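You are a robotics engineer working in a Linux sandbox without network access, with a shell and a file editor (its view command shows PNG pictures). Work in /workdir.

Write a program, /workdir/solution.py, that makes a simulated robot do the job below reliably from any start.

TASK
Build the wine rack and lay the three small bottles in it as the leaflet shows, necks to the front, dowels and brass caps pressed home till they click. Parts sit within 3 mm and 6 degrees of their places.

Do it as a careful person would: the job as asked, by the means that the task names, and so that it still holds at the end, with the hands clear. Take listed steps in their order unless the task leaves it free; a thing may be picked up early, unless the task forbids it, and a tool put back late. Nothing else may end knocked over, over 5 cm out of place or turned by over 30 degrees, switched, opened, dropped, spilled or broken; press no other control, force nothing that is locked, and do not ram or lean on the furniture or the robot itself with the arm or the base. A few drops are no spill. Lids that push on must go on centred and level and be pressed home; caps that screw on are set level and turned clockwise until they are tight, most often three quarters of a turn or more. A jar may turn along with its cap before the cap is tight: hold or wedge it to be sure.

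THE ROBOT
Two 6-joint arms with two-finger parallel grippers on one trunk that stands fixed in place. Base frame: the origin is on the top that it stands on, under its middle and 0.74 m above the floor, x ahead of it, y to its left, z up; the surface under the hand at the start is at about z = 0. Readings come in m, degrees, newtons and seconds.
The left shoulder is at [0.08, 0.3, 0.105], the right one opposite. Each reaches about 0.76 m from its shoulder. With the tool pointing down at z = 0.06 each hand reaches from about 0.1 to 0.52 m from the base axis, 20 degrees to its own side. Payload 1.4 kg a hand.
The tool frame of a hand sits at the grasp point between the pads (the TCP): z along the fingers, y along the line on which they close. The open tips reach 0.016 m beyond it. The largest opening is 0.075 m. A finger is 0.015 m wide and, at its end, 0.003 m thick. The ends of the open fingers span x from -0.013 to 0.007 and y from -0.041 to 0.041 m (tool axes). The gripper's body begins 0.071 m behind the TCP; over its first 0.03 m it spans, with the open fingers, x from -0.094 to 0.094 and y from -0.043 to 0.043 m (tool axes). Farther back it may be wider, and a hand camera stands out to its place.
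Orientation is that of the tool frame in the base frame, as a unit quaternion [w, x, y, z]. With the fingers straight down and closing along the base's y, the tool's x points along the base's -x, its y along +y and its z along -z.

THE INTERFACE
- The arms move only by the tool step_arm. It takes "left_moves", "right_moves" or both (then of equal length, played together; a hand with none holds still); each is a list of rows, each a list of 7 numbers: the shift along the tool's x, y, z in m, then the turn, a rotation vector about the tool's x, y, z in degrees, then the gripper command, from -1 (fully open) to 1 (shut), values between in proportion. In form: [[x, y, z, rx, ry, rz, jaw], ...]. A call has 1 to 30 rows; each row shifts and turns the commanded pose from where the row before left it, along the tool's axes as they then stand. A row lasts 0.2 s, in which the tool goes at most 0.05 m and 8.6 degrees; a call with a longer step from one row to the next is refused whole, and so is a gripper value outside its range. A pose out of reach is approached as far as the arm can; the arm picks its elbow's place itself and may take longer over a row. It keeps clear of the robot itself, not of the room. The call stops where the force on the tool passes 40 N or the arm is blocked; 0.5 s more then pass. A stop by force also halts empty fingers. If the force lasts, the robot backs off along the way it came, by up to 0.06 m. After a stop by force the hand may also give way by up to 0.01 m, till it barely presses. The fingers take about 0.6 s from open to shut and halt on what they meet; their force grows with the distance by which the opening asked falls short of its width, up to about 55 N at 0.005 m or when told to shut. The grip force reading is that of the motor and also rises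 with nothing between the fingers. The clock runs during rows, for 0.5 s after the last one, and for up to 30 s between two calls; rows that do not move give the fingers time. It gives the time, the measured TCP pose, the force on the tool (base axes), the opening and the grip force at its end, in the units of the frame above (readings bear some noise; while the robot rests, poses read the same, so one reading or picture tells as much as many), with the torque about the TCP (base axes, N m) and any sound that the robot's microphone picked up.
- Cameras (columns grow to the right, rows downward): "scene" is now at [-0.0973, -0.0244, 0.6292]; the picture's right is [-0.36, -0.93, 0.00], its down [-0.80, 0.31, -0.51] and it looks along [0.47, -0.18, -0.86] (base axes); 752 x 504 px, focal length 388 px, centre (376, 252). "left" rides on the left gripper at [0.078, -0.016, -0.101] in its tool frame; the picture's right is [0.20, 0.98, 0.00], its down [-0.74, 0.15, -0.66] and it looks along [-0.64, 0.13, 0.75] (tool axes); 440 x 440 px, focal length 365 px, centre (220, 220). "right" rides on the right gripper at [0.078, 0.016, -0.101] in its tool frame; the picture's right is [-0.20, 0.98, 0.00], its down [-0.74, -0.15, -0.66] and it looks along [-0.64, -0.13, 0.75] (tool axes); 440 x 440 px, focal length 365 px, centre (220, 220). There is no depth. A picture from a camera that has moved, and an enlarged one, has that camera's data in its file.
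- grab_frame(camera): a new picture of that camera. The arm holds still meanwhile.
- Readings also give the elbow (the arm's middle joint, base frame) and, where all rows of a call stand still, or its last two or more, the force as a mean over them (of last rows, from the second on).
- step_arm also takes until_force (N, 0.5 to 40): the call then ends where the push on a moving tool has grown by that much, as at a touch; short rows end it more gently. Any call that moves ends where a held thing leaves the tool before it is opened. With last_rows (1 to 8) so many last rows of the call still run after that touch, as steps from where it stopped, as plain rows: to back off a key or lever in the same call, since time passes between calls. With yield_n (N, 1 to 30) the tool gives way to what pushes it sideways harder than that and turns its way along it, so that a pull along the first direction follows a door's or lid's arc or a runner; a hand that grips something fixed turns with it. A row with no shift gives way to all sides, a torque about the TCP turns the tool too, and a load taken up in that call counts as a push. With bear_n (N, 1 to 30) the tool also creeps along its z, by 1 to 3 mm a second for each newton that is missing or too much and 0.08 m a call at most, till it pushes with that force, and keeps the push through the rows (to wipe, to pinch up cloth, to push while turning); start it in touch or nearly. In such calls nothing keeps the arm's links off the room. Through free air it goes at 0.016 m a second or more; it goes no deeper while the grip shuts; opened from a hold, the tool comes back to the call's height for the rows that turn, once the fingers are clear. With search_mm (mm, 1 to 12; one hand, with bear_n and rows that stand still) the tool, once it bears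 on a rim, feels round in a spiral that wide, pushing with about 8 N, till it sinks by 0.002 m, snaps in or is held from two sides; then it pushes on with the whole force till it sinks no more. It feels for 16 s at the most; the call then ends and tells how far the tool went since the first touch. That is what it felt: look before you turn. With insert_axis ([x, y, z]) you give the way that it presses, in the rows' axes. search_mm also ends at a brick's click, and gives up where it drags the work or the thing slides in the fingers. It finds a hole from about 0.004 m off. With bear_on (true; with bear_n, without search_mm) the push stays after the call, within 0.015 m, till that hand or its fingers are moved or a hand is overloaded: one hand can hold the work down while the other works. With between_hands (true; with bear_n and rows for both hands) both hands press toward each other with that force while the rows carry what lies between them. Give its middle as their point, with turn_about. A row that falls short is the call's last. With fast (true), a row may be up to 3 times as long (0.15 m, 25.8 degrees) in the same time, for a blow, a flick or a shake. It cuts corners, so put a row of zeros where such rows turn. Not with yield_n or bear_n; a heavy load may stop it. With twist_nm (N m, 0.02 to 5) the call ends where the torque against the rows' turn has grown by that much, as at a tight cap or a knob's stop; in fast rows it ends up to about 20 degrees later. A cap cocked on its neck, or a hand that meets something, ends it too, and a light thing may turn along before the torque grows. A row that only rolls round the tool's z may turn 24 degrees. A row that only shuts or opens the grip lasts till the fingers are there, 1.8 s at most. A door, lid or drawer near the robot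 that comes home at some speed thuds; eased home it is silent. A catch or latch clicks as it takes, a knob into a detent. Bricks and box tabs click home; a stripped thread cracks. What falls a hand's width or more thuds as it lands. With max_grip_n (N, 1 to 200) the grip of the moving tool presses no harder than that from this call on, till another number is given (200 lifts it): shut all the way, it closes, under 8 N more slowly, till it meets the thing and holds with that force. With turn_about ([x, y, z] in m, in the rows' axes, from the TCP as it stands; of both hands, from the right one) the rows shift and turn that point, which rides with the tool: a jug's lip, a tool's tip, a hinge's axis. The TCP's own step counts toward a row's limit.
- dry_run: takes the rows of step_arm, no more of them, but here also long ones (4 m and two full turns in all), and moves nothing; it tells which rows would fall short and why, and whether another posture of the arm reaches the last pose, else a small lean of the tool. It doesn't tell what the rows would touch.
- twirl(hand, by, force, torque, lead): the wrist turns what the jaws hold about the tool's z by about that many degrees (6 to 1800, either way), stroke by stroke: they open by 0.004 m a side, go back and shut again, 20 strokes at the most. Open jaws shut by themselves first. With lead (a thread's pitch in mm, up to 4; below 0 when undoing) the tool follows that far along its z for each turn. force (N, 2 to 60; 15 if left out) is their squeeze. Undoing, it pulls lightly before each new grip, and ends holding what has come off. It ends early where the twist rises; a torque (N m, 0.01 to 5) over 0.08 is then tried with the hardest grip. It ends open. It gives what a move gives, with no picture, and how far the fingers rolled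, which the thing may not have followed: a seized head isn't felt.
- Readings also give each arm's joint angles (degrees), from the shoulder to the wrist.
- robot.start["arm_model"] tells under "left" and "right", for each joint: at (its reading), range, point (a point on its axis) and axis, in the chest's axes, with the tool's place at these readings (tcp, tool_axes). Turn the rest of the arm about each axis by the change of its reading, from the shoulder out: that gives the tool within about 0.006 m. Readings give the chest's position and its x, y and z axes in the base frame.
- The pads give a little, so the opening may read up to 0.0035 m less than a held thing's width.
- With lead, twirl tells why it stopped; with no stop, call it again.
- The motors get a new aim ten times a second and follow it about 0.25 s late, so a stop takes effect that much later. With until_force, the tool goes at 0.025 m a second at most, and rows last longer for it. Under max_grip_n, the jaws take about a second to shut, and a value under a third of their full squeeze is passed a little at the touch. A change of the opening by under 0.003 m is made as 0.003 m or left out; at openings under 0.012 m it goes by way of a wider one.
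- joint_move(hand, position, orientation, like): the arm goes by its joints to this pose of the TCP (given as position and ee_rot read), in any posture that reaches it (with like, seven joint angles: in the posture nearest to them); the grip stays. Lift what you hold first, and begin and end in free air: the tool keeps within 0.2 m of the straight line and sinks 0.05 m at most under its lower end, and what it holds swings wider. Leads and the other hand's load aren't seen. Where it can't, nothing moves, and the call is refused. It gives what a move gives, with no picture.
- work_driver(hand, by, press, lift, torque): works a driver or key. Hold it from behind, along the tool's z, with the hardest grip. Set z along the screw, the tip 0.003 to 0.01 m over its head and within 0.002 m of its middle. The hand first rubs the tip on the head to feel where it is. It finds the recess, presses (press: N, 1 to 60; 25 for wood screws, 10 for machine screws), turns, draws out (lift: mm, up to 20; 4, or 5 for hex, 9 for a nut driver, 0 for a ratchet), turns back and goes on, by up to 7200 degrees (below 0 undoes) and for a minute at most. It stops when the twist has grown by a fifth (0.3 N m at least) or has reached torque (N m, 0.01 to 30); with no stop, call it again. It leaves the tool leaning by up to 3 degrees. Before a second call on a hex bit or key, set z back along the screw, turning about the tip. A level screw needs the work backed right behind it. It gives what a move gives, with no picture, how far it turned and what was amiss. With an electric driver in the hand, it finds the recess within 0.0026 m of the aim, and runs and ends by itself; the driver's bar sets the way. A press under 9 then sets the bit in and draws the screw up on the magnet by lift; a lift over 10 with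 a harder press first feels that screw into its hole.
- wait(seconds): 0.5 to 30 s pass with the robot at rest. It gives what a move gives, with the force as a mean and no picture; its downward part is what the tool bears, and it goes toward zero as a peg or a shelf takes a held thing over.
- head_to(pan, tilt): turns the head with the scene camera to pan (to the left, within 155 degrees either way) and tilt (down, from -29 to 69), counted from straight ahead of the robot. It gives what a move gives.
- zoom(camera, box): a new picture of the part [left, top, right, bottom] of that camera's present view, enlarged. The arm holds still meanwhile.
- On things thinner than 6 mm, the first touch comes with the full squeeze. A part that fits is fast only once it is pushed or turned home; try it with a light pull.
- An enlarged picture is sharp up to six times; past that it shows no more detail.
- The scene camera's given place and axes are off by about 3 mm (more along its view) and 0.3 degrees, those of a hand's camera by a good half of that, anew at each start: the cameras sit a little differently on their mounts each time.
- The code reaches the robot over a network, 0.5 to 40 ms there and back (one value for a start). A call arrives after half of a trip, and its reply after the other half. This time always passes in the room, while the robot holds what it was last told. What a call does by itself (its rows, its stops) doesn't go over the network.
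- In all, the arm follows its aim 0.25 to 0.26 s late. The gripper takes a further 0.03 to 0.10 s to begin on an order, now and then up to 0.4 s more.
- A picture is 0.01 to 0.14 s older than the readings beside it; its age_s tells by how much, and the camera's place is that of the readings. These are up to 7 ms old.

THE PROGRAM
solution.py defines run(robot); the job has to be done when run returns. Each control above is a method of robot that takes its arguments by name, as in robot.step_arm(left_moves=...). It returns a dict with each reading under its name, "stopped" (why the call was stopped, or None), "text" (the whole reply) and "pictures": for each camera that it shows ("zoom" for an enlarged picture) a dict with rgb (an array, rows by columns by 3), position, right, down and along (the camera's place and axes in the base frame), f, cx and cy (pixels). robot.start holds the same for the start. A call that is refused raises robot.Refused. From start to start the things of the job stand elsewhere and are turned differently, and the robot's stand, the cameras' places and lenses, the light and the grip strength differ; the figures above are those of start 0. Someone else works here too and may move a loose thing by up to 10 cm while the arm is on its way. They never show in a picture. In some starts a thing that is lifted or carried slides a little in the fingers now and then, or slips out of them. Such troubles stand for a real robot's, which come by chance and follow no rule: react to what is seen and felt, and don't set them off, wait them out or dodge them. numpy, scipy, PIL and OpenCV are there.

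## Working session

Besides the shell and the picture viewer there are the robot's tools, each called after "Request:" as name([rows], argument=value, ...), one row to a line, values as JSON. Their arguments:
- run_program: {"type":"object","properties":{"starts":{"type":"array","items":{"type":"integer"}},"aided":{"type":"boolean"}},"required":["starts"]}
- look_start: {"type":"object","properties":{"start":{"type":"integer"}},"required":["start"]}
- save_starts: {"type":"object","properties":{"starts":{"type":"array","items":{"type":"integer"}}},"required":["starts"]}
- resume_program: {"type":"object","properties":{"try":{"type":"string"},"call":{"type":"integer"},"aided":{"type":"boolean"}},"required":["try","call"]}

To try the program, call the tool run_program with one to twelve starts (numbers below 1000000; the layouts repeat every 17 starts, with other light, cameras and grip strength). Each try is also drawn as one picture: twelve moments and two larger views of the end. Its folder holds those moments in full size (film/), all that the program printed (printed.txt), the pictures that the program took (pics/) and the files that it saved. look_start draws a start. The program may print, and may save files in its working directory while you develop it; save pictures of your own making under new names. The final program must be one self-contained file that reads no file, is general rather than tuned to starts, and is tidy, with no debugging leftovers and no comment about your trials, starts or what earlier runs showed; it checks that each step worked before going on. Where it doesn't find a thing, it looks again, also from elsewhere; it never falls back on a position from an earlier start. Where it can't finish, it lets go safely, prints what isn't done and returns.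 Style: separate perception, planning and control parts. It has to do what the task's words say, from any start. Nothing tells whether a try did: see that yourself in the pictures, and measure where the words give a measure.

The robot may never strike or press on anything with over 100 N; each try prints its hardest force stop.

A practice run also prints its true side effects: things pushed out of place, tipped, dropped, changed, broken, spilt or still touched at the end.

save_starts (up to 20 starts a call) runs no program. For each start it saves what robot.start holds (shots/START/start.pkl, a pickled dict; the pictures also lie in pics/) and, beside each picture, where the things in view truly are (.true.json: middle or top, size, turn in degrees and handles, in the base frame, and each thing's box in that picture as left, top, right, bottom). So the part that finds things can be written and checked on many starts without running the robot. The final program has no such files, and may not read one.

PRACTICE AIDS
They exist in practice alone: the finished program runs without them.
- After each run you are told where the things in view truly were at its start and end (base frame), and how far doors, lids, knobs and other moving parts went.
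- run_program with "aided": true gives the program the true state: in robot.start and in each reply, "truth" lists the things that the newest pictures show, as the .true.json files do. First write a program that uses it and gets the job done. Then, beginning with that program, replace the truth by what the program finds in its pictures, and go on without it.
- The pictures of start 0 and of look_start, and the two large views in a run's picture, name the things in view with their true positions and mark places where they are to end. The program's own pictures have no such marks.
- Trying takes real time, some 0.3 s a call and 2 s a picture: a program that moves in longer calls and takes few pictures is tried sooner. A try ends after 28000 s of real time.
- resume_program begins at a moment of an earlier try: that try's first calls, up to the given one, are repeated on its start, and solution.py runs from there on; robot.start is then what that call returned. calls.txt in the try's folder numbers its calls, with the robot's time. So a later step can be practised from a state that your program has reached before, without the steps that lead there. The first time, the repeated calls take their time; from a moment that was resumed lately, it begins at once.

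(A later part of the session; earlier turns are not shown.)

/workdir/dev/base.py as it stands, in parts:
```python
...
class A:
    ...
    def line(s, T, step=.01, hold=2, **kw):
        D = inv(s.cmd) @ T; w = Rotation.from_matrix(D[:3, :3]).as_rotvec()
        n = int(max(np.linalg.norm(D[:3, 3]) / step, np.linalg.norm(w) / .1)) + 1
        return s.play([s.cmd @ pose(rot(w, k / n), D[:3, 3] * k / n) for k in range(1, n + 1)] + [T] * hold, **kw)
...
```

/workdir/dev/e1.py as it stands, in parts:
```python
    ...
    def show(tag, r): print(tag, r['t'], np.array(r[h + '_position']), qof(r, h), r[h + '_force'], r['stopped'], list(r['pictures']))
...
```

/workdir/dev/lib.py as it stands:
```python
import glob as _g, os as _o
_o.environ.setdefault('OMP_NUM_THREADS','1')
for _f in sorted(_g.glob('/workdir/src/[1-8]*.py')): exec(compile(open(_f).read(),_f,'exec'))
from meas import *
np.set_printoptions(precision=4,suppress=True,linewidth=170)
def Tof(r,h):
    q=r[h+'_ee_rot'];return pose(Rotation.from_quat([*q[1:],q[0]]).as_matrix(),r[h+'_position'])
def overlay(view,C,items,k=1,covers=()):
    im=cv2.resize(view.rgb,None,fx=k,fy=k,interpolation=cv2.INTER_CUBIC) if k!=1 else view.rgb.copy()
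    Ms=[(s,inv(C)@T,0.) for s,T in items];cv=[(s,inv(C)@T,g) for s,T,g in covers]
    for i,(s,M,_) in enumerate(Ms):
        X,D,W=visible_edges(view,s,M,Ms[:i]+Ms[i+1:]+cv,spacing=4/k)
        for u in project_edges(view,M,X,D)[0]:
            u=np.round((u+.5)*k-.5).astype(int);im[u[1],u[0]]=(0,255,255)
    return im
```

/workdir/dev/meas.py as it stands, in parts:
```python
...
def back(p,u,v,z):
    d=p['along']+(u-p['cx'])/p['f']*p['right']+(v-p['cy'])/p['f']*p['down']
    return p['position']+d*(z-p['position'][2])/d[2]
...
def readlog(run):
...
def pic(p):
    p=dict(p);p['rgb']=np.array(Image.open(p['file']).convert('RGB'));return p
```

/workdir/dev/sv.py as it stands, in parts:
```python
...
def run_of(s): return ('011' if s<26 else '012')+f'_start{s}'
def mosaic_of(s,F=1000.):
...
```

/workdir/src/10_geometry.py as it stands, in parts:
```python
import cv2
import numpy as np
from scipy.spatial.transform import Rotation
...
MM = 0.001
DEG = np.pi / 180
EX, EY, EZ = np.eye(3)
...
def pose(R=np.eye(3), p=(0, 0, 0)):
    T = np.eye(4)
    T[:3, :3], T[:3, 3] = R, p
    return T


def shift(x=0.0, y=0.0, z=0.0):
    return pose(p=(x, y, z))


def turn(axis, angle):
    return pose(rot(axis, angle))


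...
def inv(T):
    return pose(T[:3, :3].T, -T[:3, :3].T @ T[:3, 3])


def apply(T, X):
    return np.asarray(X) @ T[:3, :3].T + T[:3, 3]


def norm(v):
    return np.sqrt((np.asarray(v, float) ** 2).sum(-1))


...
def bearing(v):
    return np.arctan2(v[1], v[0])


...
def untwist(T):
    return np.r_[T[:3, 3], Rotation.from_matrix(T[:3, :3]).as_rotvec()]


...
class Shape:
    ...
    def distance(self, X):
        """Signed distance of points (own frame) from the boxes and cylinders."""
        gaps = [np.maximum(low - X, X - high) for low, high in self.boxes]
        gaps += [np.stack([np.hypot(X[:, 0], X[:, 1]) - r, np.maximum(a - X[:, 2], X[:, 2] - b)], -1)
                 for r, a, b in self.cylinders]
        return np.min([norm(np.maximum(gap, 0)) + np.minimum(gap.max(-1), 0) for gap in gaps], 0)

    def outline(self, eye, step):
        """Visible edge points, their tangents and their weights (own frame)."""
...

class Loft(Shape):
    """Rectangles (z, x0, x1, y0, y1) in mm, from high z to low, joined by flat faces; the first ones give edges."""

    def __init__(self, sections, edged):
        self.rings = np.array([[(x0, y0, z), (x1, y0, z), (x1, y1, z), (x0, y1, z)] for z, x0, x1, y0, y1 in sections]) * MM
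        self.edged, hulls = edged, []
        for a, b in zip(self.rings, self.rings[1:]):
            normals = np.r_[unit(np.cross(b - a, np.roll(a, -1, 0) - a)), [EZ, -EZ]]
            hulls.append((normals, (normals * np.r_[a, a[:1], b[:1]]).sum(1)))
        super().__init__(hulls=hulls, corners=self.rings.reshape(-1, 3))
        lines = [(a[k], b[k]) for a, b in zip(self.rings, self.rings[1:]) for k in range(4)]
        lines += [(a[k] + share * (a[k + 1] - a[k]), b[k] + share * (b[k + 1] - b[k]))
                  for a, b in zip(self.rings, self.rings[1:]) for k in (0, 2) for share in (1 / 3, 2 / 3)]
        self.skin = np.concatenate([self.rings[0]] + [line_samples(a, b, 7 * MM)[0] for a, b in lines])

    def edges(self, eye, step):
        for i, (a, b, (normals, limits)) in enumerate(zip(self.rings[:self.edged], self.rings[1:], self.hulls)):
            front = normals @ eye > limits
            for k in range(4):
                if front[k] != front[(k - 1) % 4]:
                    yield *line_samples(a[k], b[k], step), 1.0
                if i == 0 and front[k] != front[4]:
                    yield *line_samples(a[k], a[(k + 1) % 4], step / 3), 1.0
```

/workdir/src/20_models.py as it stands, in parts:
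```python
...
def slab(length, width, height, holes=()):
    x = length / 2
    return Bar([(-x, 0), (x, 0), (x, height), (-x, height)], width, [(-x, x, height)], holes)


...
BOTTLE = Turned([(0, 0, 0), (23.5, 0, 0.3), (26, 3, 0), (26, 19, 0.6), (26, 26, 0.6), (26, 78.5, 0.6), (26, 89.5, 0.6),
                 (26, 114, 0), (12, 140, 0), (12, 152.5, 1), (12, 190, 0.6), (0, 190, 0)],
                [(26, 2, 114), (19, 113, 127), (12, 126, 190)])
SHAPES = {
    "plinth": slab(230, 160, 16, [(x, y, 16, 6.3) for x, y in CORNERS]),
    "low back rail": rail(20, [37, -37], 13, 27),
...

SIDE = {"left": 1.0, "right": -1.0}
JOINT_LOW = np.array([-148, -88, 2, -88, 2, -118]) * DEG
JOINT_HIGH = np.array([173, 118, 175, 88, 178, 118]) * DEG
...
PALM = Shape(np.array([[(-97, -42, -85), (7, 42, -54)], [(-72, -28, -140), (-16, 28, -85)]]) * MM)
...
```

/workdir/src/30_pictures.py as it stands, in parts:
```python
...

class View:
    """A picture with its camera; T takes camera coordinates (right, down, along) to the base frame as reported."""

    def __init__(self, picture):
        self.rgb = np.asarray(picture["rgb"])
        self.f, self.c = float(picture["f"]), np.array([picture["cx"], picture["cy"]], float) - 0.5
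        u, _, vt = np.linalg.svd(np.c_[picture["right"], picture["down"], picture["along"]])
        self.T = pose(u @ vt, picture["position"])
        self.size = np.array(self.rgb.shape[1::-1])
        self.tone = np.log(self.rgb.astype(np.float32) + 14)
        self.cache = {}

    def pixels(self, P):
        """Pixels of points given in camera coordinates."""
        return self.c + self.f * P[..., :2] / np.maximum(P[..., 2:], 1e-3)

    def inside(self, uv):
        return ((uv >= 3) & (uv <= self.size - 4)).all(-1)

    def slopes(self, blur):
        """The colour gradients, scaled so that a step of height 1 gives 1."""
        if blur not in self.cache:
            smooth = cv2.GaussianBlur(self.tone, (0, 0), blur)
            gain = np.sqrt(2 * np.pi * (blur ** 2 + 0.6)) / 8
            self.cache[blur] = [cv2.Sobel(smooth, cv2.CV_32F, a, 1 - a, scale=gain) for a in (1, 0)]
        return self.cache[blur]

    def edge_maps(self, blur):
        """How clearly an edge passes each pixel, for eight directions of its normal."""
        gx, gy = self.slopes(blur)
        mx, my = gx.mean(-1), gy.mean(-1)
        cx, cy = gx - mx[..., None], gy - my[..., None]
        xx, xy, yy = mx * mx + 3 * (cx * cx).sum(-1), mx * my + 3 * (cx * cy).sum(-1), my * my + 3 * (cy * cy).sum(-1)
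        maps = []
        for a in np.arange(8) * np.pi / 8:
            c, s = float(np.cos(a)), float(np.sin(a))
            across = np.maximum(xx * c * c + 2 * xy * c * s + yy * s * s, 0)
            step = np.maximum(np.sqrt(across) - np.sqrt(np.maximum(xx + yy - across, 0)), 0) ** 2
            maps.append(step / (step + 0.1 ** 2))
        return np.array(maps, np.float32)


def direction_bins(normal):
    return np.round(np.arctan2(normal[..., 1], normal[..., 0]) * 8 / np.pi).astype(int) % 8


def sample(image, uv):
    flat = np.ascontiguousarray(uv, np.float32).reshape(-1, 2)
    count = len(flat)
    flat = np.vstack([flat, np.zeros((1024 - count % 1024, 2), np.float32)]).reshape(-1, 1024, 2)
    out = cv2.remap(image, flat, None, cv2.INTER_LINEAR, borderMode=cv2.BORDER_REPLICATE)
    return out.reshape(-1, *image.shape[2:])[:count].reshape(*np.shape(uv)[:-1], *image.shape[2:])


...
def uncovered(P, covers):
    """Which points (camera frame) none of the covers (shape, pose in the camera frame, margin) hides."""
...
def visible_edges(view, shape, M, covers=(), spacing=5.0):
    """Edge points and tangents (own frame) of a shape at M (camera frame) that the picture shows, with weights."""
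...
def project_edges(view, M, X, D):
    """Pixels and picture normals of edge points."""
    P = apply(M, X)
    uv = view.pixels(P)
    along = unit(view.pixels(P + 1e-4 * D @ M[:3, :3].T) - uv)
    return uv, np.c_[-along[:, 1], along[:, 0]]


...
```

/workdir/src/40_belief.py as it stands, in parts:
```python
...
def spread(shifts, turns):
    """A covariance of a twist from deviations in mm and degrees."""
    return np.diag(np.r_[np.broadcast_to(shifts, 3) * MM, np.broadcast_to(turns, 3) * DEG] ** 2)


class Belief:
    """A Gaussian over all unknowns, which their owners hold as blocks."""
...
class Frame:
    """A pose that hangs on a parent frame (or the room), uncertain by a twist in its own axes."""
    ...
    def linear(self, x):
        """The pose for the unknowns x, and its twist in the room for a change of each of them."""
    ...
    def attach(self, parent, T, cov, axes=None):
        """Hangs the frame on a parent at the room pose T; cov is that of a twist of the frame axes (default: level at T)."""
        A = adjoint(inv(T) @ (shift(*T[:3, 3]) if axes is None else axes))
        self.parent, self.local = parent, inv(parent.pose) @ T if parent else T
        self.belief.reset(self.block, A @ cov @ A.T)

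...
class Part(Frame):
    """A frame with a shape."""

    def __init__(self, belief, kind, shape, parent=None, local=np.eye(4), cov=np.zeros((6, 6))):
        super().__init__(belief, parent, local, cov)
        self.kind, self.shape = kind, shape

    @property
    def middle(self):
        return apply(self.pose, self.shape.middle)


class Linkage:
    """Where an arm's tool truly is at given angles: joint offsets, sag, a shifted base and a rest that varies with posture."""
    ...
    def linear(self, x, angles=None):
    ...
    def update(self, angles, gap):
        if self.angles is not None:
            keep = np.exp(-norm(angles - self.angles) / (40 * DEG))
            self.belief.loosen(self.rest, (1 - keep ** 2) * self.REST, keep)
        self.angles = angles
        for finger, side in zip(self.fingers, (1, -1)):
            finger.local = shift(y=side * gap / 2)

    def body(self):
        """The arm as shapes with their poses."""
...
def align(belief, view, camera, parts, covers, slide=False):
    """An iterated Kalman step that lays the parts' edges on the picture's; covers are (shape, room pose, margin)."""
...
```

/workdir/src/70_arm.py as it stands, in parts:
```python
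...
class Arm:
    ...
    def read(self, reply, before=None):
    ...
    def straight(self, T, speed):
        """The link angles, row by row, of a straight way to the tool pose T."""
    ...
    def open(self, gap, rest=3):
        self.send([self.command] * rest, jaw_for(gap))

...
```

View /workdir/pics/r.png

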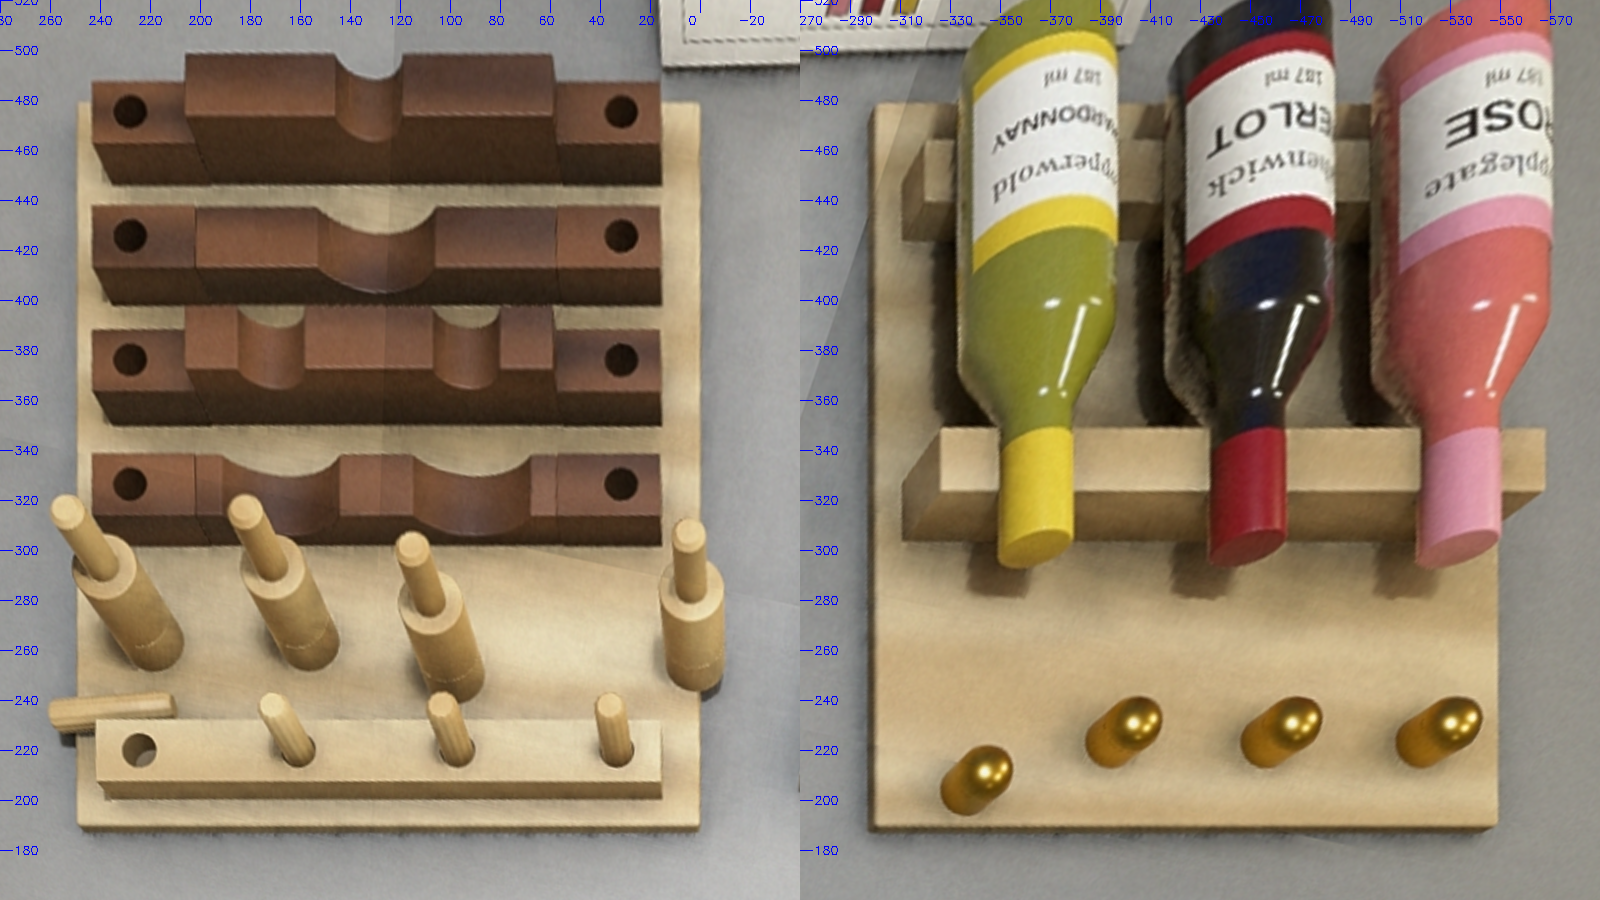

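```bash
cd /workdir/dev && cat > t1.py <<'E'
from sv import *
M={h:[] for h in SIDE}
for s in range(17,34):
    st=readlog(run_of(s))[0][3]
    for h in SIDE:
        p=dict(st['pictures'][h],rgb=np.zeros((4,4,3)));M[h].append(np.r_[untwist(inv(Tof(st,h))@View(p).T),p['f']])
for h in SIDE:
    a=np.array(M[h]);print(h,a.mean(0),a.std(0))
print(st['left_ee_rot'],st['left_position'],st['left_joint angles'],st['pictures']['left'], st['left_finger_gap'])
K={'limestone plinth':'plinth','two bottle back rail':'rail','two bottle neck rail':'rail','one bottle back rail':'rail','one bottle neck rail':'rail','brass post cap':'cap','rack post':'post','beech dowel':'dowel'}
D={}
for s in range(17,34):
    p,tr,_=mosaic_of(s);v=View(p);back=inv(v.T);tone=cv2.blur(v.tone,(5,5))
    g=np.array([(x,y,0) for x in np.arange(.1,.5,.02) for y in np.arange(-.6,.35,.02)]);uv=v.pixels(apply(back,g));c=sample(tone,uv[v.inside(uv)])
    w=c[:,0]-c[:,2];ref=np.median(c[w<np.median(w)],0)
    for t in tr:
        k=K.get(t['name'],t['name']);P=np.array(t['centre'])
        if 'bottle' in k:
            for nm,d in(('',-.078),('body',.005)):
                c=sample(tone,v.pixels(apply(back,P[None]+(d,0,0))))[0]-ref;D.setdefault(k+nm,[]).append([c.mean(),c[0]-c[1],c[1]-c[2]])
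            continue
        c=sample(tone,v.pixels(apply(back,P[None])))[0]-ref
        D.setdefault(k,[]).append([c.mean(),c[0]-c[1],c[1]-c[2]])
        if k=='cap': c=sample(tone,v.pixels(apply(back,P[None]+(.035,0,-.01))))[0]-ref;D.setdefault('board',[]).append([c.mean(),c[0]-c[1],c[1]-c[2]])
    D.setdefault('ref',[]).append([ref.mean(),ref[0]-ref[1],ref[1]-ref[2]])
np.set_printoptions(precision=2)
for k,a in D.items(): print(k,len(a),np.percentile(a,[2,50,98],axis=0).T.tolist().__repr__()[:0],*np.percentile(a,[2,50,98],axis=0).T)
E
python t1.py
```

```text
left [  0.0776  -0.0161  -0.1005  -0.5999  -0.4882   1.3038 364.8   ] [0.0002 0.0002 0.0002 0.0013 0.0011 0.0012 0.    ]
right [  0.0774   0.0162  -0.101   -0.5156  -0.6329   1.6894 364.8   ] [0.0005 0.0006 0.0001 0.0014 0.0013 0.0008 0.    ]
[-0.006, -0.004, 1.0, -0.008] [0.3977, 0.2938, 0.1157] [0.5, 25.3, 0.0, 75.9, 79.6, 89.1, 1.0] {'position': array([0.3215, 0.2788, 0.2175]), 'right': array([-0.2113,  0.9774, -0.0132]), 'down': array([0.7442, 0.1696, 0.646 ]), 'along': array([ 0.6336,  0.1267, -0.7632]), 'f': 364.8, 'cx': 220.0, 'cy': 220.0, 'age_s': 0.027} 0.0749
plinth 17  [0.27 0.33 0.38] [-0.04  0.01  0.03] [-0.01  0.07  0.09]
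post 68  [-0.6  -0.23  0.14] [0.08 0.18 0.25] [0.24 0.35 0.5 ]
rail 68  [-1.1  -0.69 -0.42] [0.26 0.3  0.34] [0.1  0.2  0.37]
small merlot bottle 17  [-1.04 -0.84 -0.54] [0.88 1.1  1.19] [-0.22 -0.14  0.02]
small merlot bottlebody 17  [-1.46 -1.12 -0.78] [-0.19 -0.03  0.11] [-0.44 -0.21  0.09]
small chardonnay bottle 17  [-0.3  -0.14  0.06] [0.06 0.12 0.14] [0.86 0.99 1.12]
small chardonnay bottlebody 17  [-0.55 -0.32 -0.13] [-0.03 -0.    0.01] [0.38 0.69 0.96]
dowel 63  [-0.49 -0.19  0.16] [0.11 0.18 0.22] [0.25 0.38 0.45]
cap 37  [-1.16 -0.74  0.12] [0.04 0.28 0.35] [0.41 1.06 1.23]
board 37  [-0.05  0.12  0.2 ] [0.08 0.12 0.13] [0.21 0.24 0.27]
small rose bottle 17  [-0.18  0.01  0.2 ] [0.32 0.37 0.41] [-0.16 -0.13 -0.08]
small rose bottlebody 17  [-0.31 -0.21 -0.06] [0.52 0.56 0.59] [-0.12 -0.03  0.04]
ref 17  [4.95 5.13 5.3 ] [0.01 0.04 0.08] [0.01 0.05 0.12]
```

```bash
cd /workdir && python - <<'E'
import re
g=open('src/10_geometry.py').read()
g=g.replace('''class Loft(Shape):''','''class Group(Shape):
    """Bars at poses that keep their sides along the axes."""

    def __init__(self, *members):
        self.members = members
        super().__init__([np.sort(apply(T, box), 0) for bar, T in members for box in bar.boxes])
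        self.skin = np.concatenate([apply(T, bar.skin) for bar, T in members])

    def edges(self, eye, step):
        for bar, T in self.members:
            for X, D, weight in bar.edges(apply(inv(T), eye), step):
                yield apply(T, X), D @ T[:3, :3].T, weight


class Loft(Shape):''')
open('src/10_geometry.py','w').write(g)
m=open('src/20_models.py').read()
m=m.replace('''SHAPES = {
''','''SLOTS = [shift(-123 * MM, y * MM, 11 * MM) for y in (-93, -31, 31, 93)]
SHAPES = {
    "parts board": Group((slab(290, 250, 9), np.eye(4)),
                         (slab(24, 222, 15, [(0, T[1, 3] / MM, 15, 7) for T in SLOTS]), shift(-123 * MM, 0, 9 * MM))),
    "bottle board": Group((slab(290, 250, 9), np.eye(4)), (slab(24, 230, 30), shift(-19 * MM, 0, 9 * MM)),
                          (slab(24, 230, 19), shift(101 * MM, 0, 9 * MM))),
''')
m=m.replace('''
SIDE = {''','''BOARDS, RAILS, BOTTLES = ([kind for kind in SHAPES if word in kind or SHAPES[kind] is word] for word in ("board", "rail", BOTTLE))

SIDE = {''') if False else m
m=m.replace('''
SIDE = {''','''BOARDS = ["parts board", "bottle board"]
RAILS = ["low back rail", "low neck rail", "top back rail", "top neck rail"]
BOTTLES = ["rose", "chardonnay", "merlot"]
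KIT = BOARDS + ["plinth"] + BOTTLES + RAILS + 4 * ["cap"] + 4 * ["post"] + 4 * ["dowel"]

# What things can rest on: x from, x to, half the width and the height, in mm
TOPS = {"parts board": [(-145, 145, 125, 9)], "bottle board": [(-145, 145, 125, 9), (-31, 150, 115, 17)], "plinth": [(-115, 115, 80, 16)]}

# Colours against the table's (log brightness, red over green, green over blue), their spreads, and where they show (mm)
WOOD = (-0.15, 0.16, 0.33), (0.6, 0.11, 0.18)
CAPSULE = [(0, 0, z) for z in (162, 171, 180)]
LOOKS = {
    "parts board": (*WOOD, [(x, y, 9) for x in (-140, -95, -50) for y in (-115, -60, 0, 60, 115)]),
    "bottle board": (*WOOD, [(x, y, 9) for x in (-140, -95, -50) for y in (-115, -60, 0, 60, 115)]),
    "plinth": ((0.33, 0.01, 0.06), (0.22, 0.08, 0.13), [(x, y, 16) for x in (-105, 0, 105) for y in (-45, 0, 45)]),
    **{kind: ((-0.9, 0.3, 0.2), (0.65, 0.15, 0.22), [(x, 0, 9) for x in (-102, -65, 0, 65, 102)]) for kind in RAILS},
    "rose": ((0, 0.37, -0.13), (0.5, 0.15, 0.15), CAPSULE),
    "chardonnay": ((-0.14, 0.12, 1.0), (0.5, 0.12, 0.35), CAPSULE),
    "merlot": ((-0.85, 1.05, -0.13), (0.7, 0.35, 0.25), CAPSULE),
    "cap": ((-0.7, 0.25, 1.0), (0.9, 0.22, 0.45), [(0, 0, z) for z in (2, 7, 12)]),
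    "post": (*WOOD, [(0, 0, z) for z in (8, 25, 45, 75)]),
    "dowel": (*WOOD, [(0, 0, z) for z in (8, 24, 40)]),
}
WORK_AREA = np.array([(0.05, -0.66), (0.52, 0.40)])

SIDE = {''')
open('src/20_models.py','w').write(m)
p=open('src/30_pictures.py').read()
a=p.index('class View:');b=p.index('    def pixels(')
p=p[:a]+'''class View:
    """A picture with its camera; T takes camera coordinates (right, down, along) to the base frame as reported."""

    def __init__(self, rgb, f, c, T):
        self.rgb, self.f, self.c, self.T = rgb, f, c, T
        self.size, self.cache = np.array(rgb.shape[1::-1]), {}

    @classmethod
    def of(cls, picture):
        u, _, vt = np.linalg.svd(np.c_[picture["right"], picture["down"], picture["along"]])
        centre = np.array([picture["cx"], picture["cy"]], float) - 0.5
        return cls(np.asarray(picture["rgb"]), float(picture["f"]), centre, pose(u @ vt, picture["position"]))

    @cached_property
    def tone(self):
        return np.log(self.rgb.astype(np.float32) + 14)

    def crop(self, uv, margin):
        """The part of the picture round these pixels."""
        low = np.clip(uv.min(0) - margin, 0, self.size - 16).astype(int)
        high = np.clip(uv.max(0) + margin, low + 16, self.size).astype(int)
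        return View(self.rgb[low[1]:high[1], low[0]:high[0]], self.f, self.c - low, self.T)

    def scaled(self, f):
        k = f / self.f
        rgb = cv2.resize(self.rgb, None, fx=k, fy=k, interpolation=cv2.INTER_AREA if k < 1 else cv2.INTER_CUBIC)
        return View(rgb, f, (self.c + 0.5) * k - 0.5, self.T)

    def paste(self, tile):
        """Lays in a sharper picture of a part, evened out to this one's exposure."""
        k = self.f / tile.f
        warp, size = np.c_[k * np.eye(2), self.c - k * tile.c], tuple(self.size)
        under = cv2.warpAffine(self.rgb, warp, tuple(tile.size), flags=cv2.WARP_INVERSE_MAP, borderMode=cv2.BORDER_REPLICATE)
        under, over = (cv2.blur(rgb.astype(np.float32) + 14, (121, 121)) for rgb in (under, tile.rgb))
        even = np.clip((tile.rgb + np.float32(14)) * under / over - 14, 0, 255).astype(np.uint8)
        cv2.warpAffine(even, warp, size, self.rgb, cv2.INTER_LINEAR, cv2.BORDER_TRANSPARENT)

'''+p[b:]
open('src/30_pictures.py','w').write(p)
g=open('src/10_geometry.py').read()
g=g.replace('import cv2\n','from functools import cached_property\n\nimport cv2\n',1)
open('src/10_geometry.py','w').write(g)
E
cat > src/50_search.py <<'E'
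# ======================================================================================
# Perception: searching a picture for the kit's parts
# ======================================================================================

def stances(kind):
    """The ways in which a part may rest, as poses over a spot of the ground."""
    shape = SHAPES[kind]
    step = 2.8 * MM / shape.reach * (2.6 if kind in BOARDS else 2.2)
    if kind in BOARDS:
        return [turn(EZ, yaw) for yaw in np.arange(-24 * DEG, 24 * DEG, step)]
    if not isinstance(shape, Turned):
        return [turn(EZ, yaw) for yaw in np.arange(0, np.pi, step)]
    lying = [shift(z=shape.radius * np.cos(rise)) @ turn(EZ, yaw) @ turn(EY, np.pi / 2 - rise)
             for rise in ([0, 16 * DEG] if kind == "post" else [0])
             for yaw in np.arange(0, np.pi if kind == "dowel" else 2 * np.pi, min(step, 30 * DEG))]
    return [np.eye(4)] + lying


class Search:
    """Scores poses of parts by the colours and the edges of one picture that known things leave unexplained."""

    def __init__(self, view, camera, ground):
        self.view = view.scaled(min(view.f, 720 * camera[2, 3] / abs(camera[2, 2])))
        self.back, self.ground = inv(camera), ground
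        self.edges = np.array([cv2.dilate(m, np.ones((3, 3), np.uint8)) for m in self.view.edge_maps(0.8)])
        tone = cv2.blur(self.view.tone, (3, 3))
        self.colours = np.dstack([tone.mean(-1), -np.diff(tone, axis=-1)])
        uv = self.view.pixels(apply(self.back, self.spots(20 * MM)))
        table = sample(self.colours, uv[self.view.inside(uv)])
        warmth = table[:, 1:].sum(1)
        self.colours -= np.median(table[warmth <= np.median(warmth)], 0)

    def spots(self, step):
        xy = np.stack(np.meshgrid(*(np.arange(a, b, step) for a, b in WORK_AREA.T)), -1).reshape(-1, 2)
        return np.c_[xy, self.ground(xy)]

    def explain(self, shape, T, covers):
        """Takes the edges of a known thing out."""
        M = self.back @ T
        X, D, _ = visible_edges(self.view, shape, M, [(s, self.back @ S, grow) for s, S, grow in covers], 1.5)
        uv, normal = project_edges(self.view, M, X, D)
        step = shape.reach / 75 * self.view.f / M[2, 3]
        for centre, (nx, ny), k in zip(uv, normal, direction_bins(normal)):
            ends = np.round(centre + max(step, 1.5) / 2 * np.array([(ny, -nx), (-ny, nx)])).astype(int).tolist()
            for near in (k - 1, k, (k + 1) % 8):
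                cv2.line(self.edges[near], *ends, 0.2, 3)

    def lookup(self, maps, layers, P, offsets):
        """The maps' values at the points P (camera frame) for each of their offsets."""
        (width, height), P = self.view.size, P.astype(np.float32)
        scale = np.float32(self.view.f) / (P[:, 2] + offsets[:, 2:])
        u, v = (np.clip((P[:, k] + offsets[:, k:k + 1]) * scale + np.float32(self.view.c[k] + 0.5), 0, size - 1).astype(np.int32)
                for k, size in enumerate((width, height)))
        return maps.take((layers * height + v) * width + u)

    def propose(self, kind, count):
        """The likeliest poses of a part, the best first."""
        shape, (colour, width, marks) = SHAPES[kind], LOOKS[kind]
        likeness = np.exp(-0.5 * (((self.colours - np.float32(colour)) / np.float32(width)) ** 4).sum(-1))
        if shape.reach < 50 * MM:
            likeness *= cv2.dilate(self.edges.max(0), np.ones((15, 15), np.uint8)) > 0.45
        likeness[[0, -1]] = likeness[:, [0, -1]] = 0
        spots, marks, found = self.spots((3.5 if shape.reach > 50 * MM else 2.5) * MM), np.array(marks) * MM, []
        cells = np.floor(spots[:, :2] / 0.16) @ (1, 100)
        for cell in np.unique(cells):
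            here = spots[cells == cell]
            offsets = ((here - here.mean(0)) @ self.back[:3, :3].T).astype(np.float32)
            for stance in stances(kind):
                M = self.back @ shift(*here.mean(0)) @ stance
                tint = self.lookup(likeness, 0, apply(M, marks), offsets).mean(1)
                keep = np.flatnonzero(tint > 0.5)
                if M[2, 3] < 0.05 or not len(keep):
                    continue
                X, D, W = shape.outline(inv(M)[:3, 3], shape.reach / 7)
                bins = direction_bins(project_edges(self.view, M, X, D)[1]).astype(np.int32)
                score = self.lookup(self.edges, bins, apply(M, X), offsets[keep]) @ (W / W.sum()) * tint[keep] ** 0.3
                for _ in range(3):
                    best = score.argmax()
                    found.append((score[best], shift(*here[keep[best]]) @ stance))
                    score[norm(here[keep] - here[keep[best]]) < 15 * MM] = 0
        chosen, ends = [], [shape.middle, (shape.high + shape.middle) / 2 * (EZ if isinstance(shape, Turned) else EX)]
        for score, T in sorted(found, key=lambda entry: -entry[0]):
            if score > 0.3 and len(chosen) < count and all(norm(apply(T, ends) - apply(S, ends)).max() > 12 * MM for _, S in chosen):
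                chosen.append((score, T))
        return chosen
E
cat > dev/sv.py <<'E'
from lib import *
import time
def run_of(s): return ('011' if s<26 else '012')+f'_start{s}'
K={'limestone plinth':'plinth','two bottle back rail':'low back rail','two bottle neck rail':'low neck rail','one bottle back rail':'top back rail','one bottle neck rail':'top neck rail','brass post cap':'cap','rack post':'post','beech dowel':'dowel','small rose bottle':'rose','small merlot bottle':'merlot','small chardonnay bottle':'chardonnay'}
def mosaic_of(s,F=1000.):
    L=readlog(run_of(s)); tiles=[View.of(pic(r['pictures']['zoom'])) for n,name,kw,r in L if name=='zoom']
    base=[View.of(pic(r['pictures']['scene'])) for n,name,kw,r in L if name=='grab_frame'][0]
    uv=base.pixels(apply(inv(base.T),[(x,y,z) for x in WORK_AREA[:,0] for y in WORK_AREA[:,1] for z in (0,.09)]))
    m=base.crop(uv,4).scaled(F)
    for t in tiles: m.paste(t)
    truth={}
    for n,name,kw,r in L:
        for t in r['truth']: truth[(t['name'],tuple(t['centre']))]=dict(t,kind=K.get(t['name'],t['name']))
    return m,list(truth.values())
if __name__=='__main__':
    v,tr=mosaic_of(30);cv2.imwrite('/workdir/pics/r.png',v.rgb[...,::-1])
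    t=time.process_time();S=Search(v,v.T,lambda xy:np.zeros(len(xy))+.004);print(S.view.size,time.process_time()-t)
    for k in ('parts board','bottle board','plinth','rose','merlot','low back rail','cap','post','dowel'):
        t=time.process_time();c=S.propose(k,6);print(k,'%.1fs'%(time.process_time()-t),*['%.2f %s %d|'%(s,np.round(apply(T,SHAPES[k].middle)*1e3),bearing(T[:3,0])/DEG) for s,T in c])
E
cd dev; python sv.py
```

```text
[1064  526] 0.13725128600000003
parts board 0.5s 0.75 [330. 127.  16.] 0| 0.57 [ 337. -419.   16.] 2| 0.57 [334. 138.  16.] 4| 0.57 [ 337. -412.   16.] 6| 0.53 [334. 120.  16.] -4| 0.51 [ 344. -426.   16.] -2|
bottle board 0.5s 0.74 [ 330. -422.   24.] 0| 0.68 [334. 127.  24.] 0| 0.58 [348. 120.  24.] 0| 0.51 [302. 127.  24.] 0| 0.50 [ 330. -443.   24.] 2| 0.48 [341. 127.  24.] 8|
plinth 1.0s 0.95 [ 292. -146.   12.] 163| 0.41 [ 519. -370.   12.] 22| 0.40 [ 474. -202.   12.] 163| 0.40 [ 432. -450.   12.] 93| 0.40 [ 491. -335.   12.] 62| 0.40 [ 484. -324.   12.] 57|
rose 0.9s 0.88 [ 381. -516.   30.] -178| 0.59 [ 365. -466.   30.] -143| 0.57 [ 342. -451.   30.] -122| 0.56 [ 353. -458.   30.] -129| 0.55 [ 373. -479.   30.] -153| 0.55 [ 464. -449.   30.] -76|
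merlot 1.0s 0.95 [ 381. -437.   30.] 178| 0.61 [ 402. -437.   30.] 178| 0.60 [ 367. -430.   30.] 178| 0.60 [ 374. -449.   30.] 164| 0.59 [ 369. -400.   30.] -150| 0.58 [ 390. -425.   30.] -167|
low back rail 1.0s 0.91 [313. 131.  14.] 88| 0.73 [460. 131.  14.] 88| 0.71 [421. 127.  14.] 85| 0.71 [411. 131.  14.] 88| 0.69 [348. 124.  14.] 69| 0.66 [386. 138.  14.] 73|
cap 0.3s 0.99 [ 220. -395.   14.] 0| 0.99 [ 220. -460.   14.] 0| 0.99 [ 220. -523.   14.] 0| 0.98 [ 203. -335.   14.] 0| 0.73 [ 490. -346.   14.] 119| 0.67 [ 328. -360.   14.] 179|
post 1.8s 0.89 [263. 160.  45.] 0| 0.88 [265. 225.  45.] 0| 0.83 [255.   5.  45.] 0| 0.82 [253. 102.  45.] 0| 0.71 [ 410. -312.   16.] -10| 0.69 [ 376. -391.   16.] -2|
dowel 0.4s 0.92 [215. 100.  28.] 0| 0.86 [275. 110.  28.] 0| 0.81 [290. 175.  28.] 0| 0.81 [215.  35.  28.] 0| 0.79 [215. 162.  28.] 0| 0.78 [288. 240.  28.] 0|
```

View /workdir/pics/r.png

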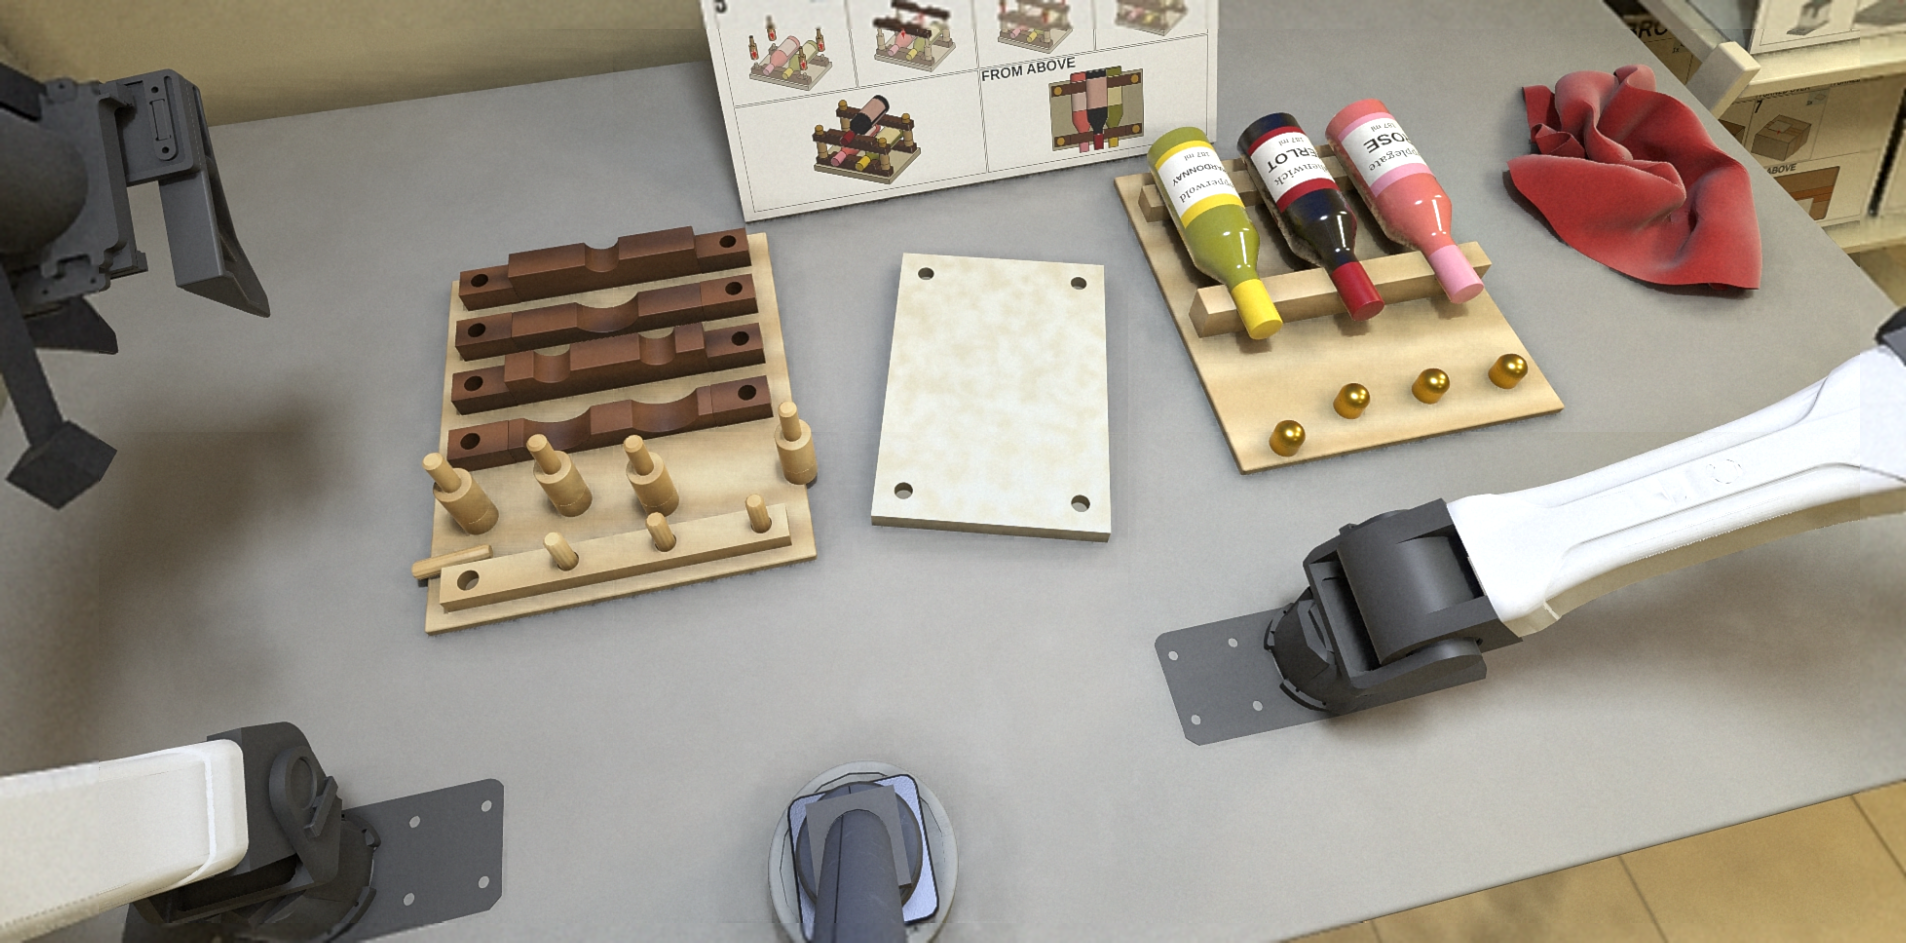

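```bash
cd /workdir && python - <<'E'
b=open('src/40_belief.py').read()
b=b.replace('''    """A frame with a shape."""

    def __init__(self, belief, kind, shape, parent=None, local=np.eye(4), cov=np.zeros((6, 6))):
        super().__init__(belief, parent, local, cov)
        self.kind, self.shape = kind, shape

    @property
    def middle(self):
        return apply(self.pose, self.shape.middle)
''','''    """A frame with a shape; its state is lost, loose, held or fitted."""

    def __init__(self, belief, kind, shape, parent=None, cov=np.zeros((6, 6))):
        super().__init__(belief, parent, np.eye(4), cov)
        self.kind, self.shape, self.state = kind, shape, "lost"

    @property
    def middle(self):
        return apply(self.pose, self.shape.middle)

    @property
    def upright(self):
        return self.pose[2, 2] > 0.85
''')
open('src/40_belief.py','w').write(b)
s=open('src/50_search.py').read()
s=s.replace("chosen.append((score, T))\n        return chosen","chosen.append(T)\n        return chosen").replace("for _, S in chosen","for S in chosen")
open('src/50_search.py','w').write(s)
E
cat > src/55_bench.py <<'E'
# ======================================================================================
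# Perception: what is known of the bench
# ======================================================================================

class Bench:
    """The kit's parts, the arms and the cameras, kept up to date from pictures."""

    def __init__(self):
        self.belief = Belief()
        self.linkages = {hand: Linkage(self.belief, hand) for hand in SIDE}
        self.cameras = {hand: Frame(self.belief, self.linkages[hand], np.eye(4), spread([1.2, 1.2, 2], 0.15)) for hand in SIDE}
        self.cameras["scene"] = Frame(self.belief, None, np.eye(4), spread([3, 3, 5], 0.3))
        self.parts = [Part(self.belief, kind, SHAPES[kind]) for kind in KIT]

    def known(self, *kinds):
        return [part for part in self.parts if part.state != "lost" and (not kinds or part.kind in kinds)]

    def lost(self, *kinds):
        return [part for part in self.parts if part.state == "lost" and (not kinds or part.kind in kinds)]

    def ground(self, xy, without=None):
        """The height of what lies under these places."""
        height = np.zeros(len(xy))
        for part in self.known(*TOPS):
            x, y, _ = apply(inv(part.pose), np.c_[xy[:, :2], height]).T / MM
            for x0, x1, half, top in TOPS[part.kind] if part is not without else ():
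                height[(x > x0) & (x < x1) & (abs(y) < half) & (height < top * MM)] = top * MM
        return height

    def set_down(self, part, T, eye=None, shifts=3.0, yaw=3.0):
        """Lets a part come to rest near T: it sinks or rises on the ray from the eye, or else straight."""
        way = EZ if eye is None else (eye - T[:3, 3]) / (eye[2] - T[2, 3])
        for _ in range(2):
            skin = apply(T, part.shape.skin)
            ground = np.zeros(len(skin)) if part.kind in TOPS else self.ground(skin)
            T = shift(*way * np.percentile(ground - skin[:, 2], 99)) @ T
        upright = T[2, 2] > 0.995
        sure = np.ptp(ground) == 0 and upright or part.kind == "cap" and upright
        lying = isinstance(part.shape, Turned) and T[2, 2] < 0.85
        flat = lying and np.ptp(ground) == 0 and abs(T[2, 2]) < 0.05
        tilt, rise = (0.05, 0.15) if sure else (1.5, 0.7) if flat or part.kind in BOTTLES else (8, 3) if lying else (2.5, 2.5)
        part.attach(None, T, spread([shifts, shifts, rise], [tilt, tilt, 2.5 * yaw if lying else yaw]), shift(*apply(T, part.shape.middle)))

    def covers(self, camera, without=()):
        """What may hide things from a camera, as shapes, poses and margins."""
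        pieces = [(part.shape, part.pose, 0.0) for part in self.known() if part not in without]
        for hand, linkage in self.linkages.items():
            if hand == camera:
                pieces += [(PALM, linkage.pose, 3 * MM)]
                pieces += [(finger.shape, finger.pose, 1.2 * MM) for finger in linkage.fingers if finger not in without]
            else:
                pieces += [(shape, T, 8 * MM) for shape, T in linkage.body()]
        return pieces

    def match(self, view, camera, parts, slide=False, without=()):
        return align(self.belief, view, self.cameras[camera], parts, self.covers(camera, [*parts, *without]), slide)

    def accept(self, match):
        self.belief.mean, self.belief.cov = match.mean, match.cov

    def around(self, view, camera, part):
        return view.crop(view.pixels(apply(inv(self.cameras[camera].pose) @ part.pose, part.shape.skin)), 45)

    def shown(self, view, camera, part):
        """The share of a part's outline that the picture would show."""
        back = inv(self.cameras[camera].pose)
        covers = [(shape, back @ T, grow) for shape, T, grow in self.covers(camera, [part])]
        M = back @ part.pose
        P = apply(M, part.shape.outline(inv(M)[:3, 3], part.shape.reach / 8)[0])
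        return np.mean(view.inside(view.pixels(P)) & (P[:, 2] > 0.02) & uncovered(P, covers))

    def look(self, view, camera, slide=False):
        """Takes in a picture; tells for each part that it shows well enough how well its edges were met."""
        back, parts = inv(self.cameras[camera].pose), []
        for part in self.known():
            P = apply(back @ part.pose, part.shape.skin)
            if (view.inside(view.pixels(P)) & (P[:, 2] > 0.02)).sum() > 3:
                parts.append(part)
        parts += self.linkages[camera].fingers if camera in SIDE else []
        support, astray = {}, []
        for _ in range(2):
            if parts:
                match = self.match(view, camera, parts, slide, astray)
                support.update({part: match.support[part] for part in parts if match.seen[part] > 10})
                astray += [part for part in parts if support.get(part, 1) < 0.35]
                if not set(astray) & set(parts):
                    self.accept(match)
                    break
                parts = [part for part in parts if part not in astray]
        return support

    def overlaps(self, part):
        T = part.pose
        core = apply(T, part.shape.skin)
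        return any(np.mean(other.shape.distance(apply(inv(other.pose), core)) < -2.5 * MM) > 0.08
                   for other in self.known() if other is not part and (other.kind in BOARDS) == (part.kind in BOARDS))

    def test(self, view, camera, part, T, slot=None):
        """Tries a lost part at T, or in a slot of a board; gives how well it fits there and the match."""
        eye = self.cameras[camera].pose[:3, 3]
        for again in range(2):
            if slot:
                part.attach(slot, T, spread([1, 1, 0.4], 1.5))
            else:
                self.set_down(part, T, eye)
            shown = self.shown(view, camera, part)
            if shown < 0.25 or self.overlaps(part):
                return 0.0, None
            match = self.match(self.around(view, camera, part), camera, [part])
            T = part.linear(match.mean)[0]
            if slot or match.support[part] < 0.35:
                break
        return match.support[part] * min(shown / 0.8, 1) ** 0.25, match

    def search(self, view, camera):
        """Looks for the lost parts all over a picture, the large ones first."""
        search, explained = Search(view, self.cameras[camera].pose, self.ground), []
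        for kinds, least in ((BOARDS, 0.4), (["plinth"], 0.5), (BOTTLES, 0.45), (RAILS, 0.6), (["cap"], 0.55), (["post"], 0.55), (["dowel"], 0.55)):
            if not self.lost(*kinds):
                continue
            search.back = inv(self.cameras[camera].pose)
            for part in self.known():
                if part not in explained:
                    search.explain(part.shape, part.pose, self.covers(camera, [part]))
                    explained.append(part)
            trials = [(kind, T, None) for kind in kinds if self.lost(kind) for T in search.propose(kind, 2 * len(self.lost(kind)) + 2)]
            trials += [("dowel", board.pose @ T, board) for board in self.known("parts board") for T in SLOTS if "dowel" in kinds]
            merits = [self.test(view, camera, self.lost(kind)[0], T, slot)[0] + (0.1 if slot else 0) for kind, T, slot in trials]
            for index in np.argsort(merits)[::-1]:
                kind, T, slot = trials[index]
                if merits[index] > 0.7 * least and self.lost(kind):
                    part = self.lost(kind)[0]
                    merit, match = self.test(view, camera, part, T, slot)
                    if merit > least:
                        self.accept(match)
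                        part.state, part.merit = "loose", merit
E
cat > dev/t2.py <<'E'
from sv import *
import sys
def bench_of(s,v):
    b=Bench();b.cameras['scene'].local=v.T
    b.linkages['left'].update(np.array([0,-20,100,70,90,0])*DEG,.075);b.linkages['right'].update(np.array([-95,50,30,70,90,0])*DEG,.075)
    return b
if __name__=='__main__':
  for s in map(int,sys.argv[1:]):
    v,tr=mosaic_of(s);b=bench_of(s,v);t=time.process_time();b.search(v,'scene');t=time.process_time()-t
    out=[];err=[]
    for q in tr:
        c=b.known(q['kind']);e=min([norm(p.middle-q['centre']) for p in c]+[9])
        if q['kind'] in SHAPES:
            if e>.004: out.append('%s %s off %.0f'%(q['kind'],q['centre'],e*1e3))
            else: err.append(e)
    print(s,'%.0fs'%t,'err %.1f/%.1f'%(np.mean(err)*1e3,max(err)*1e3),'lost',[p.kind for p in b.lost()],out,'low',['%s %.2f'%(p.kind,p.merit) for p in b.known() if p.merit<.68])
    cv2.imwrite(f'/workdir/pics/det{s}.png',overlay(v,b.cameras['scene'].pose,[(p.shape,p.pose) for p in b.known()])[...,::-1])
    pickle.dump(b,open(f'/workdir/dev/bench{s}.pkl','wb'))
E
cd dev; (python t2.py 17 18 19 20 21 22 23 24 25 > /tmp/a.txt 2>&1 &  python t2.py 26 27 28 29 30 31 32 33 > /tmp/b.txt 2>&1; wait); cat /tmp/a.txt /tmp/b.txt
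```

```text
17 15s err 2.3/3.9 lost [] ['merlot [0.375, -0.425, 0.043] off 4', 'rose [0.375, -0.505, 0.043] off 4'] low ['bottle board 0.58']
18 15s err 1.4/2.3 lost [] [] low ['bottle board 0.59', 'dowel 0.67']
19 14s err 3.5/3.9 lost [] ['plinth [0.31, -0.161, 0.008] off 4', 'post [0.263, 0.218, 0.051] off 5', 'post [0.263, 0.156, 0.051] off 5', 'post [0.263, 0.094, 0.051] off 5', 'post [0.265, -0.047, 0.025] off 5', 'low back rail [0.313, 0.125, 0.019] off 5', 'low neck rail [0.361, 0.125, 0.025] off 5', 'top back rail [0.409, 0.125, 0.019] off 5', 'top neck rail [0.457, 0.125, 0.025] off 6', 'chardonnay [0.375, -0.345, 0.043] off 4', 'dowel [0.212, 0.218, 0.035] off 5', 'dowel [0.212, 0.156, 0.035] off 5', 'dowel [0.212, 0.094, 0.035] off 5', 'dowel [0.193, -0.035, 0.006] off 4'] low ['bottle board 0.58']
20 15s err 2.0/3.4 lost [] [] low ['parts board 0.68', 'bottle board 0.58']
21 15s err 2.2/3.2 lost [] ['merlot [0.375, -0.471, 0.043] off 5', 'rose [0.376, -0.551, 0.043] off 5', 'chardonnay [0.373, -0.391, 0.043] off 9'] low ['parts board 0.66', 'bottle board 0.55', 'chardonnay 0.62']
22 15s err 3.8/3.9 lost [] ['post [0.125, 0.199, 0.042] off 4', 'post [0.187, 0.275, 0.051] off 4', 'post [0.213, 0.144, 0.051] off 4', 'post [0.39, -0.002, 0.042] off 5', 'low back rail [0.263, 0.175, 0.019] off 4', 'low neck rail [0.311, 0.175, 0.025] off 4', 'top back rail [0.359, 0.175, 0.019] off 4', 'top neck rail [0.446, 0.259, 0.022] off 5', 'merlot [0.32, -0.375, 0.043] off 5', 'rose [0.319, -0.455, 0.043] off 5', 'chardonnay [0.321, -0.295, 0.043] off 5', 'dowel [0.13, 0.234, 0.006] off 55', 'cap [0.168, -0.342, 0.02] off 4'] low ['bottle board 0.55', 'dowel 0.57']
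23 15s err 2.9/3.5 lost [] [] low ['bottle board 0.58']
24 14s err 3.3/3.8 lost [] ['plinth [0.307, -0.161, 0.008] off 5', 'post [0.263, 0.218, 0.051] off 4', 'post [0.263, 0.156, 0.051] off 4', 'post [0.257, -0.04, 0.027] off 5', 'low back rail [0.313, 0.125, 0.019] off 4', 'low neck rail [0.361, 0.125, 0.025] off 5', 'top back rail [0.409, 0.125, 0.019] off 5', 'top neck rail [0.465, 0.188, 0.025] off 5', 'merlot [0.375, -0.425, 0.043] off 6', 'chardonnay [0.375, -0.345, 0.043] off 6', 'cap [0.223, -0.332, 0.02] off 6', 'rose [0.375, -0.505, 0.043] off 6', 'cap [0.223, -0.394, 0.02] off 6'] low ['bottle board 0.58']
25 15s err 3.1/3.7 lost [] ['merlot [0.367, -0.413, 0.043] off 4', 'rose [0.372, -0.493, 0.043] off 4'] low ['bottle board 0.57', 'dowel 0.65']
numpy/_core/fromnumeric.py:3860: RuntimeWarning: Mean of empty slice.
  return _methods._mean(a, axis=axis, dtype=dtype,
numpy/_core/_methods.py:144: RuntimeWarning: invalid value encountered in scalar divide
  ret = ret.dtype.type(ret / rcount)
26 15s err 2.8/3.9 lost [] ['merlot [0.369, -0.476, 0.043] off 4', 'rose [0.369, -0.556, 0.043] off 5', 'chardonnay [0.37, -0.396, 0.043] off 5'] low ['bottle board 0.56']
Traceback (most recent call last):
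  File "/workdir/dev/t2.py", line 16, in <module>
    print(s,'%.0fs'%t,'err %.1f/%.1f'%(np.mean(err)*1e3,max(err)*1e3),'lost',[p.kind for p in b.lost()],out,'low',['%s %.2f'%(p.kind,p.merit) for p in b.known() if p.merit<.68])
                                                        ~~~^^^^^
ValueError: max() iterable argument is empty
```

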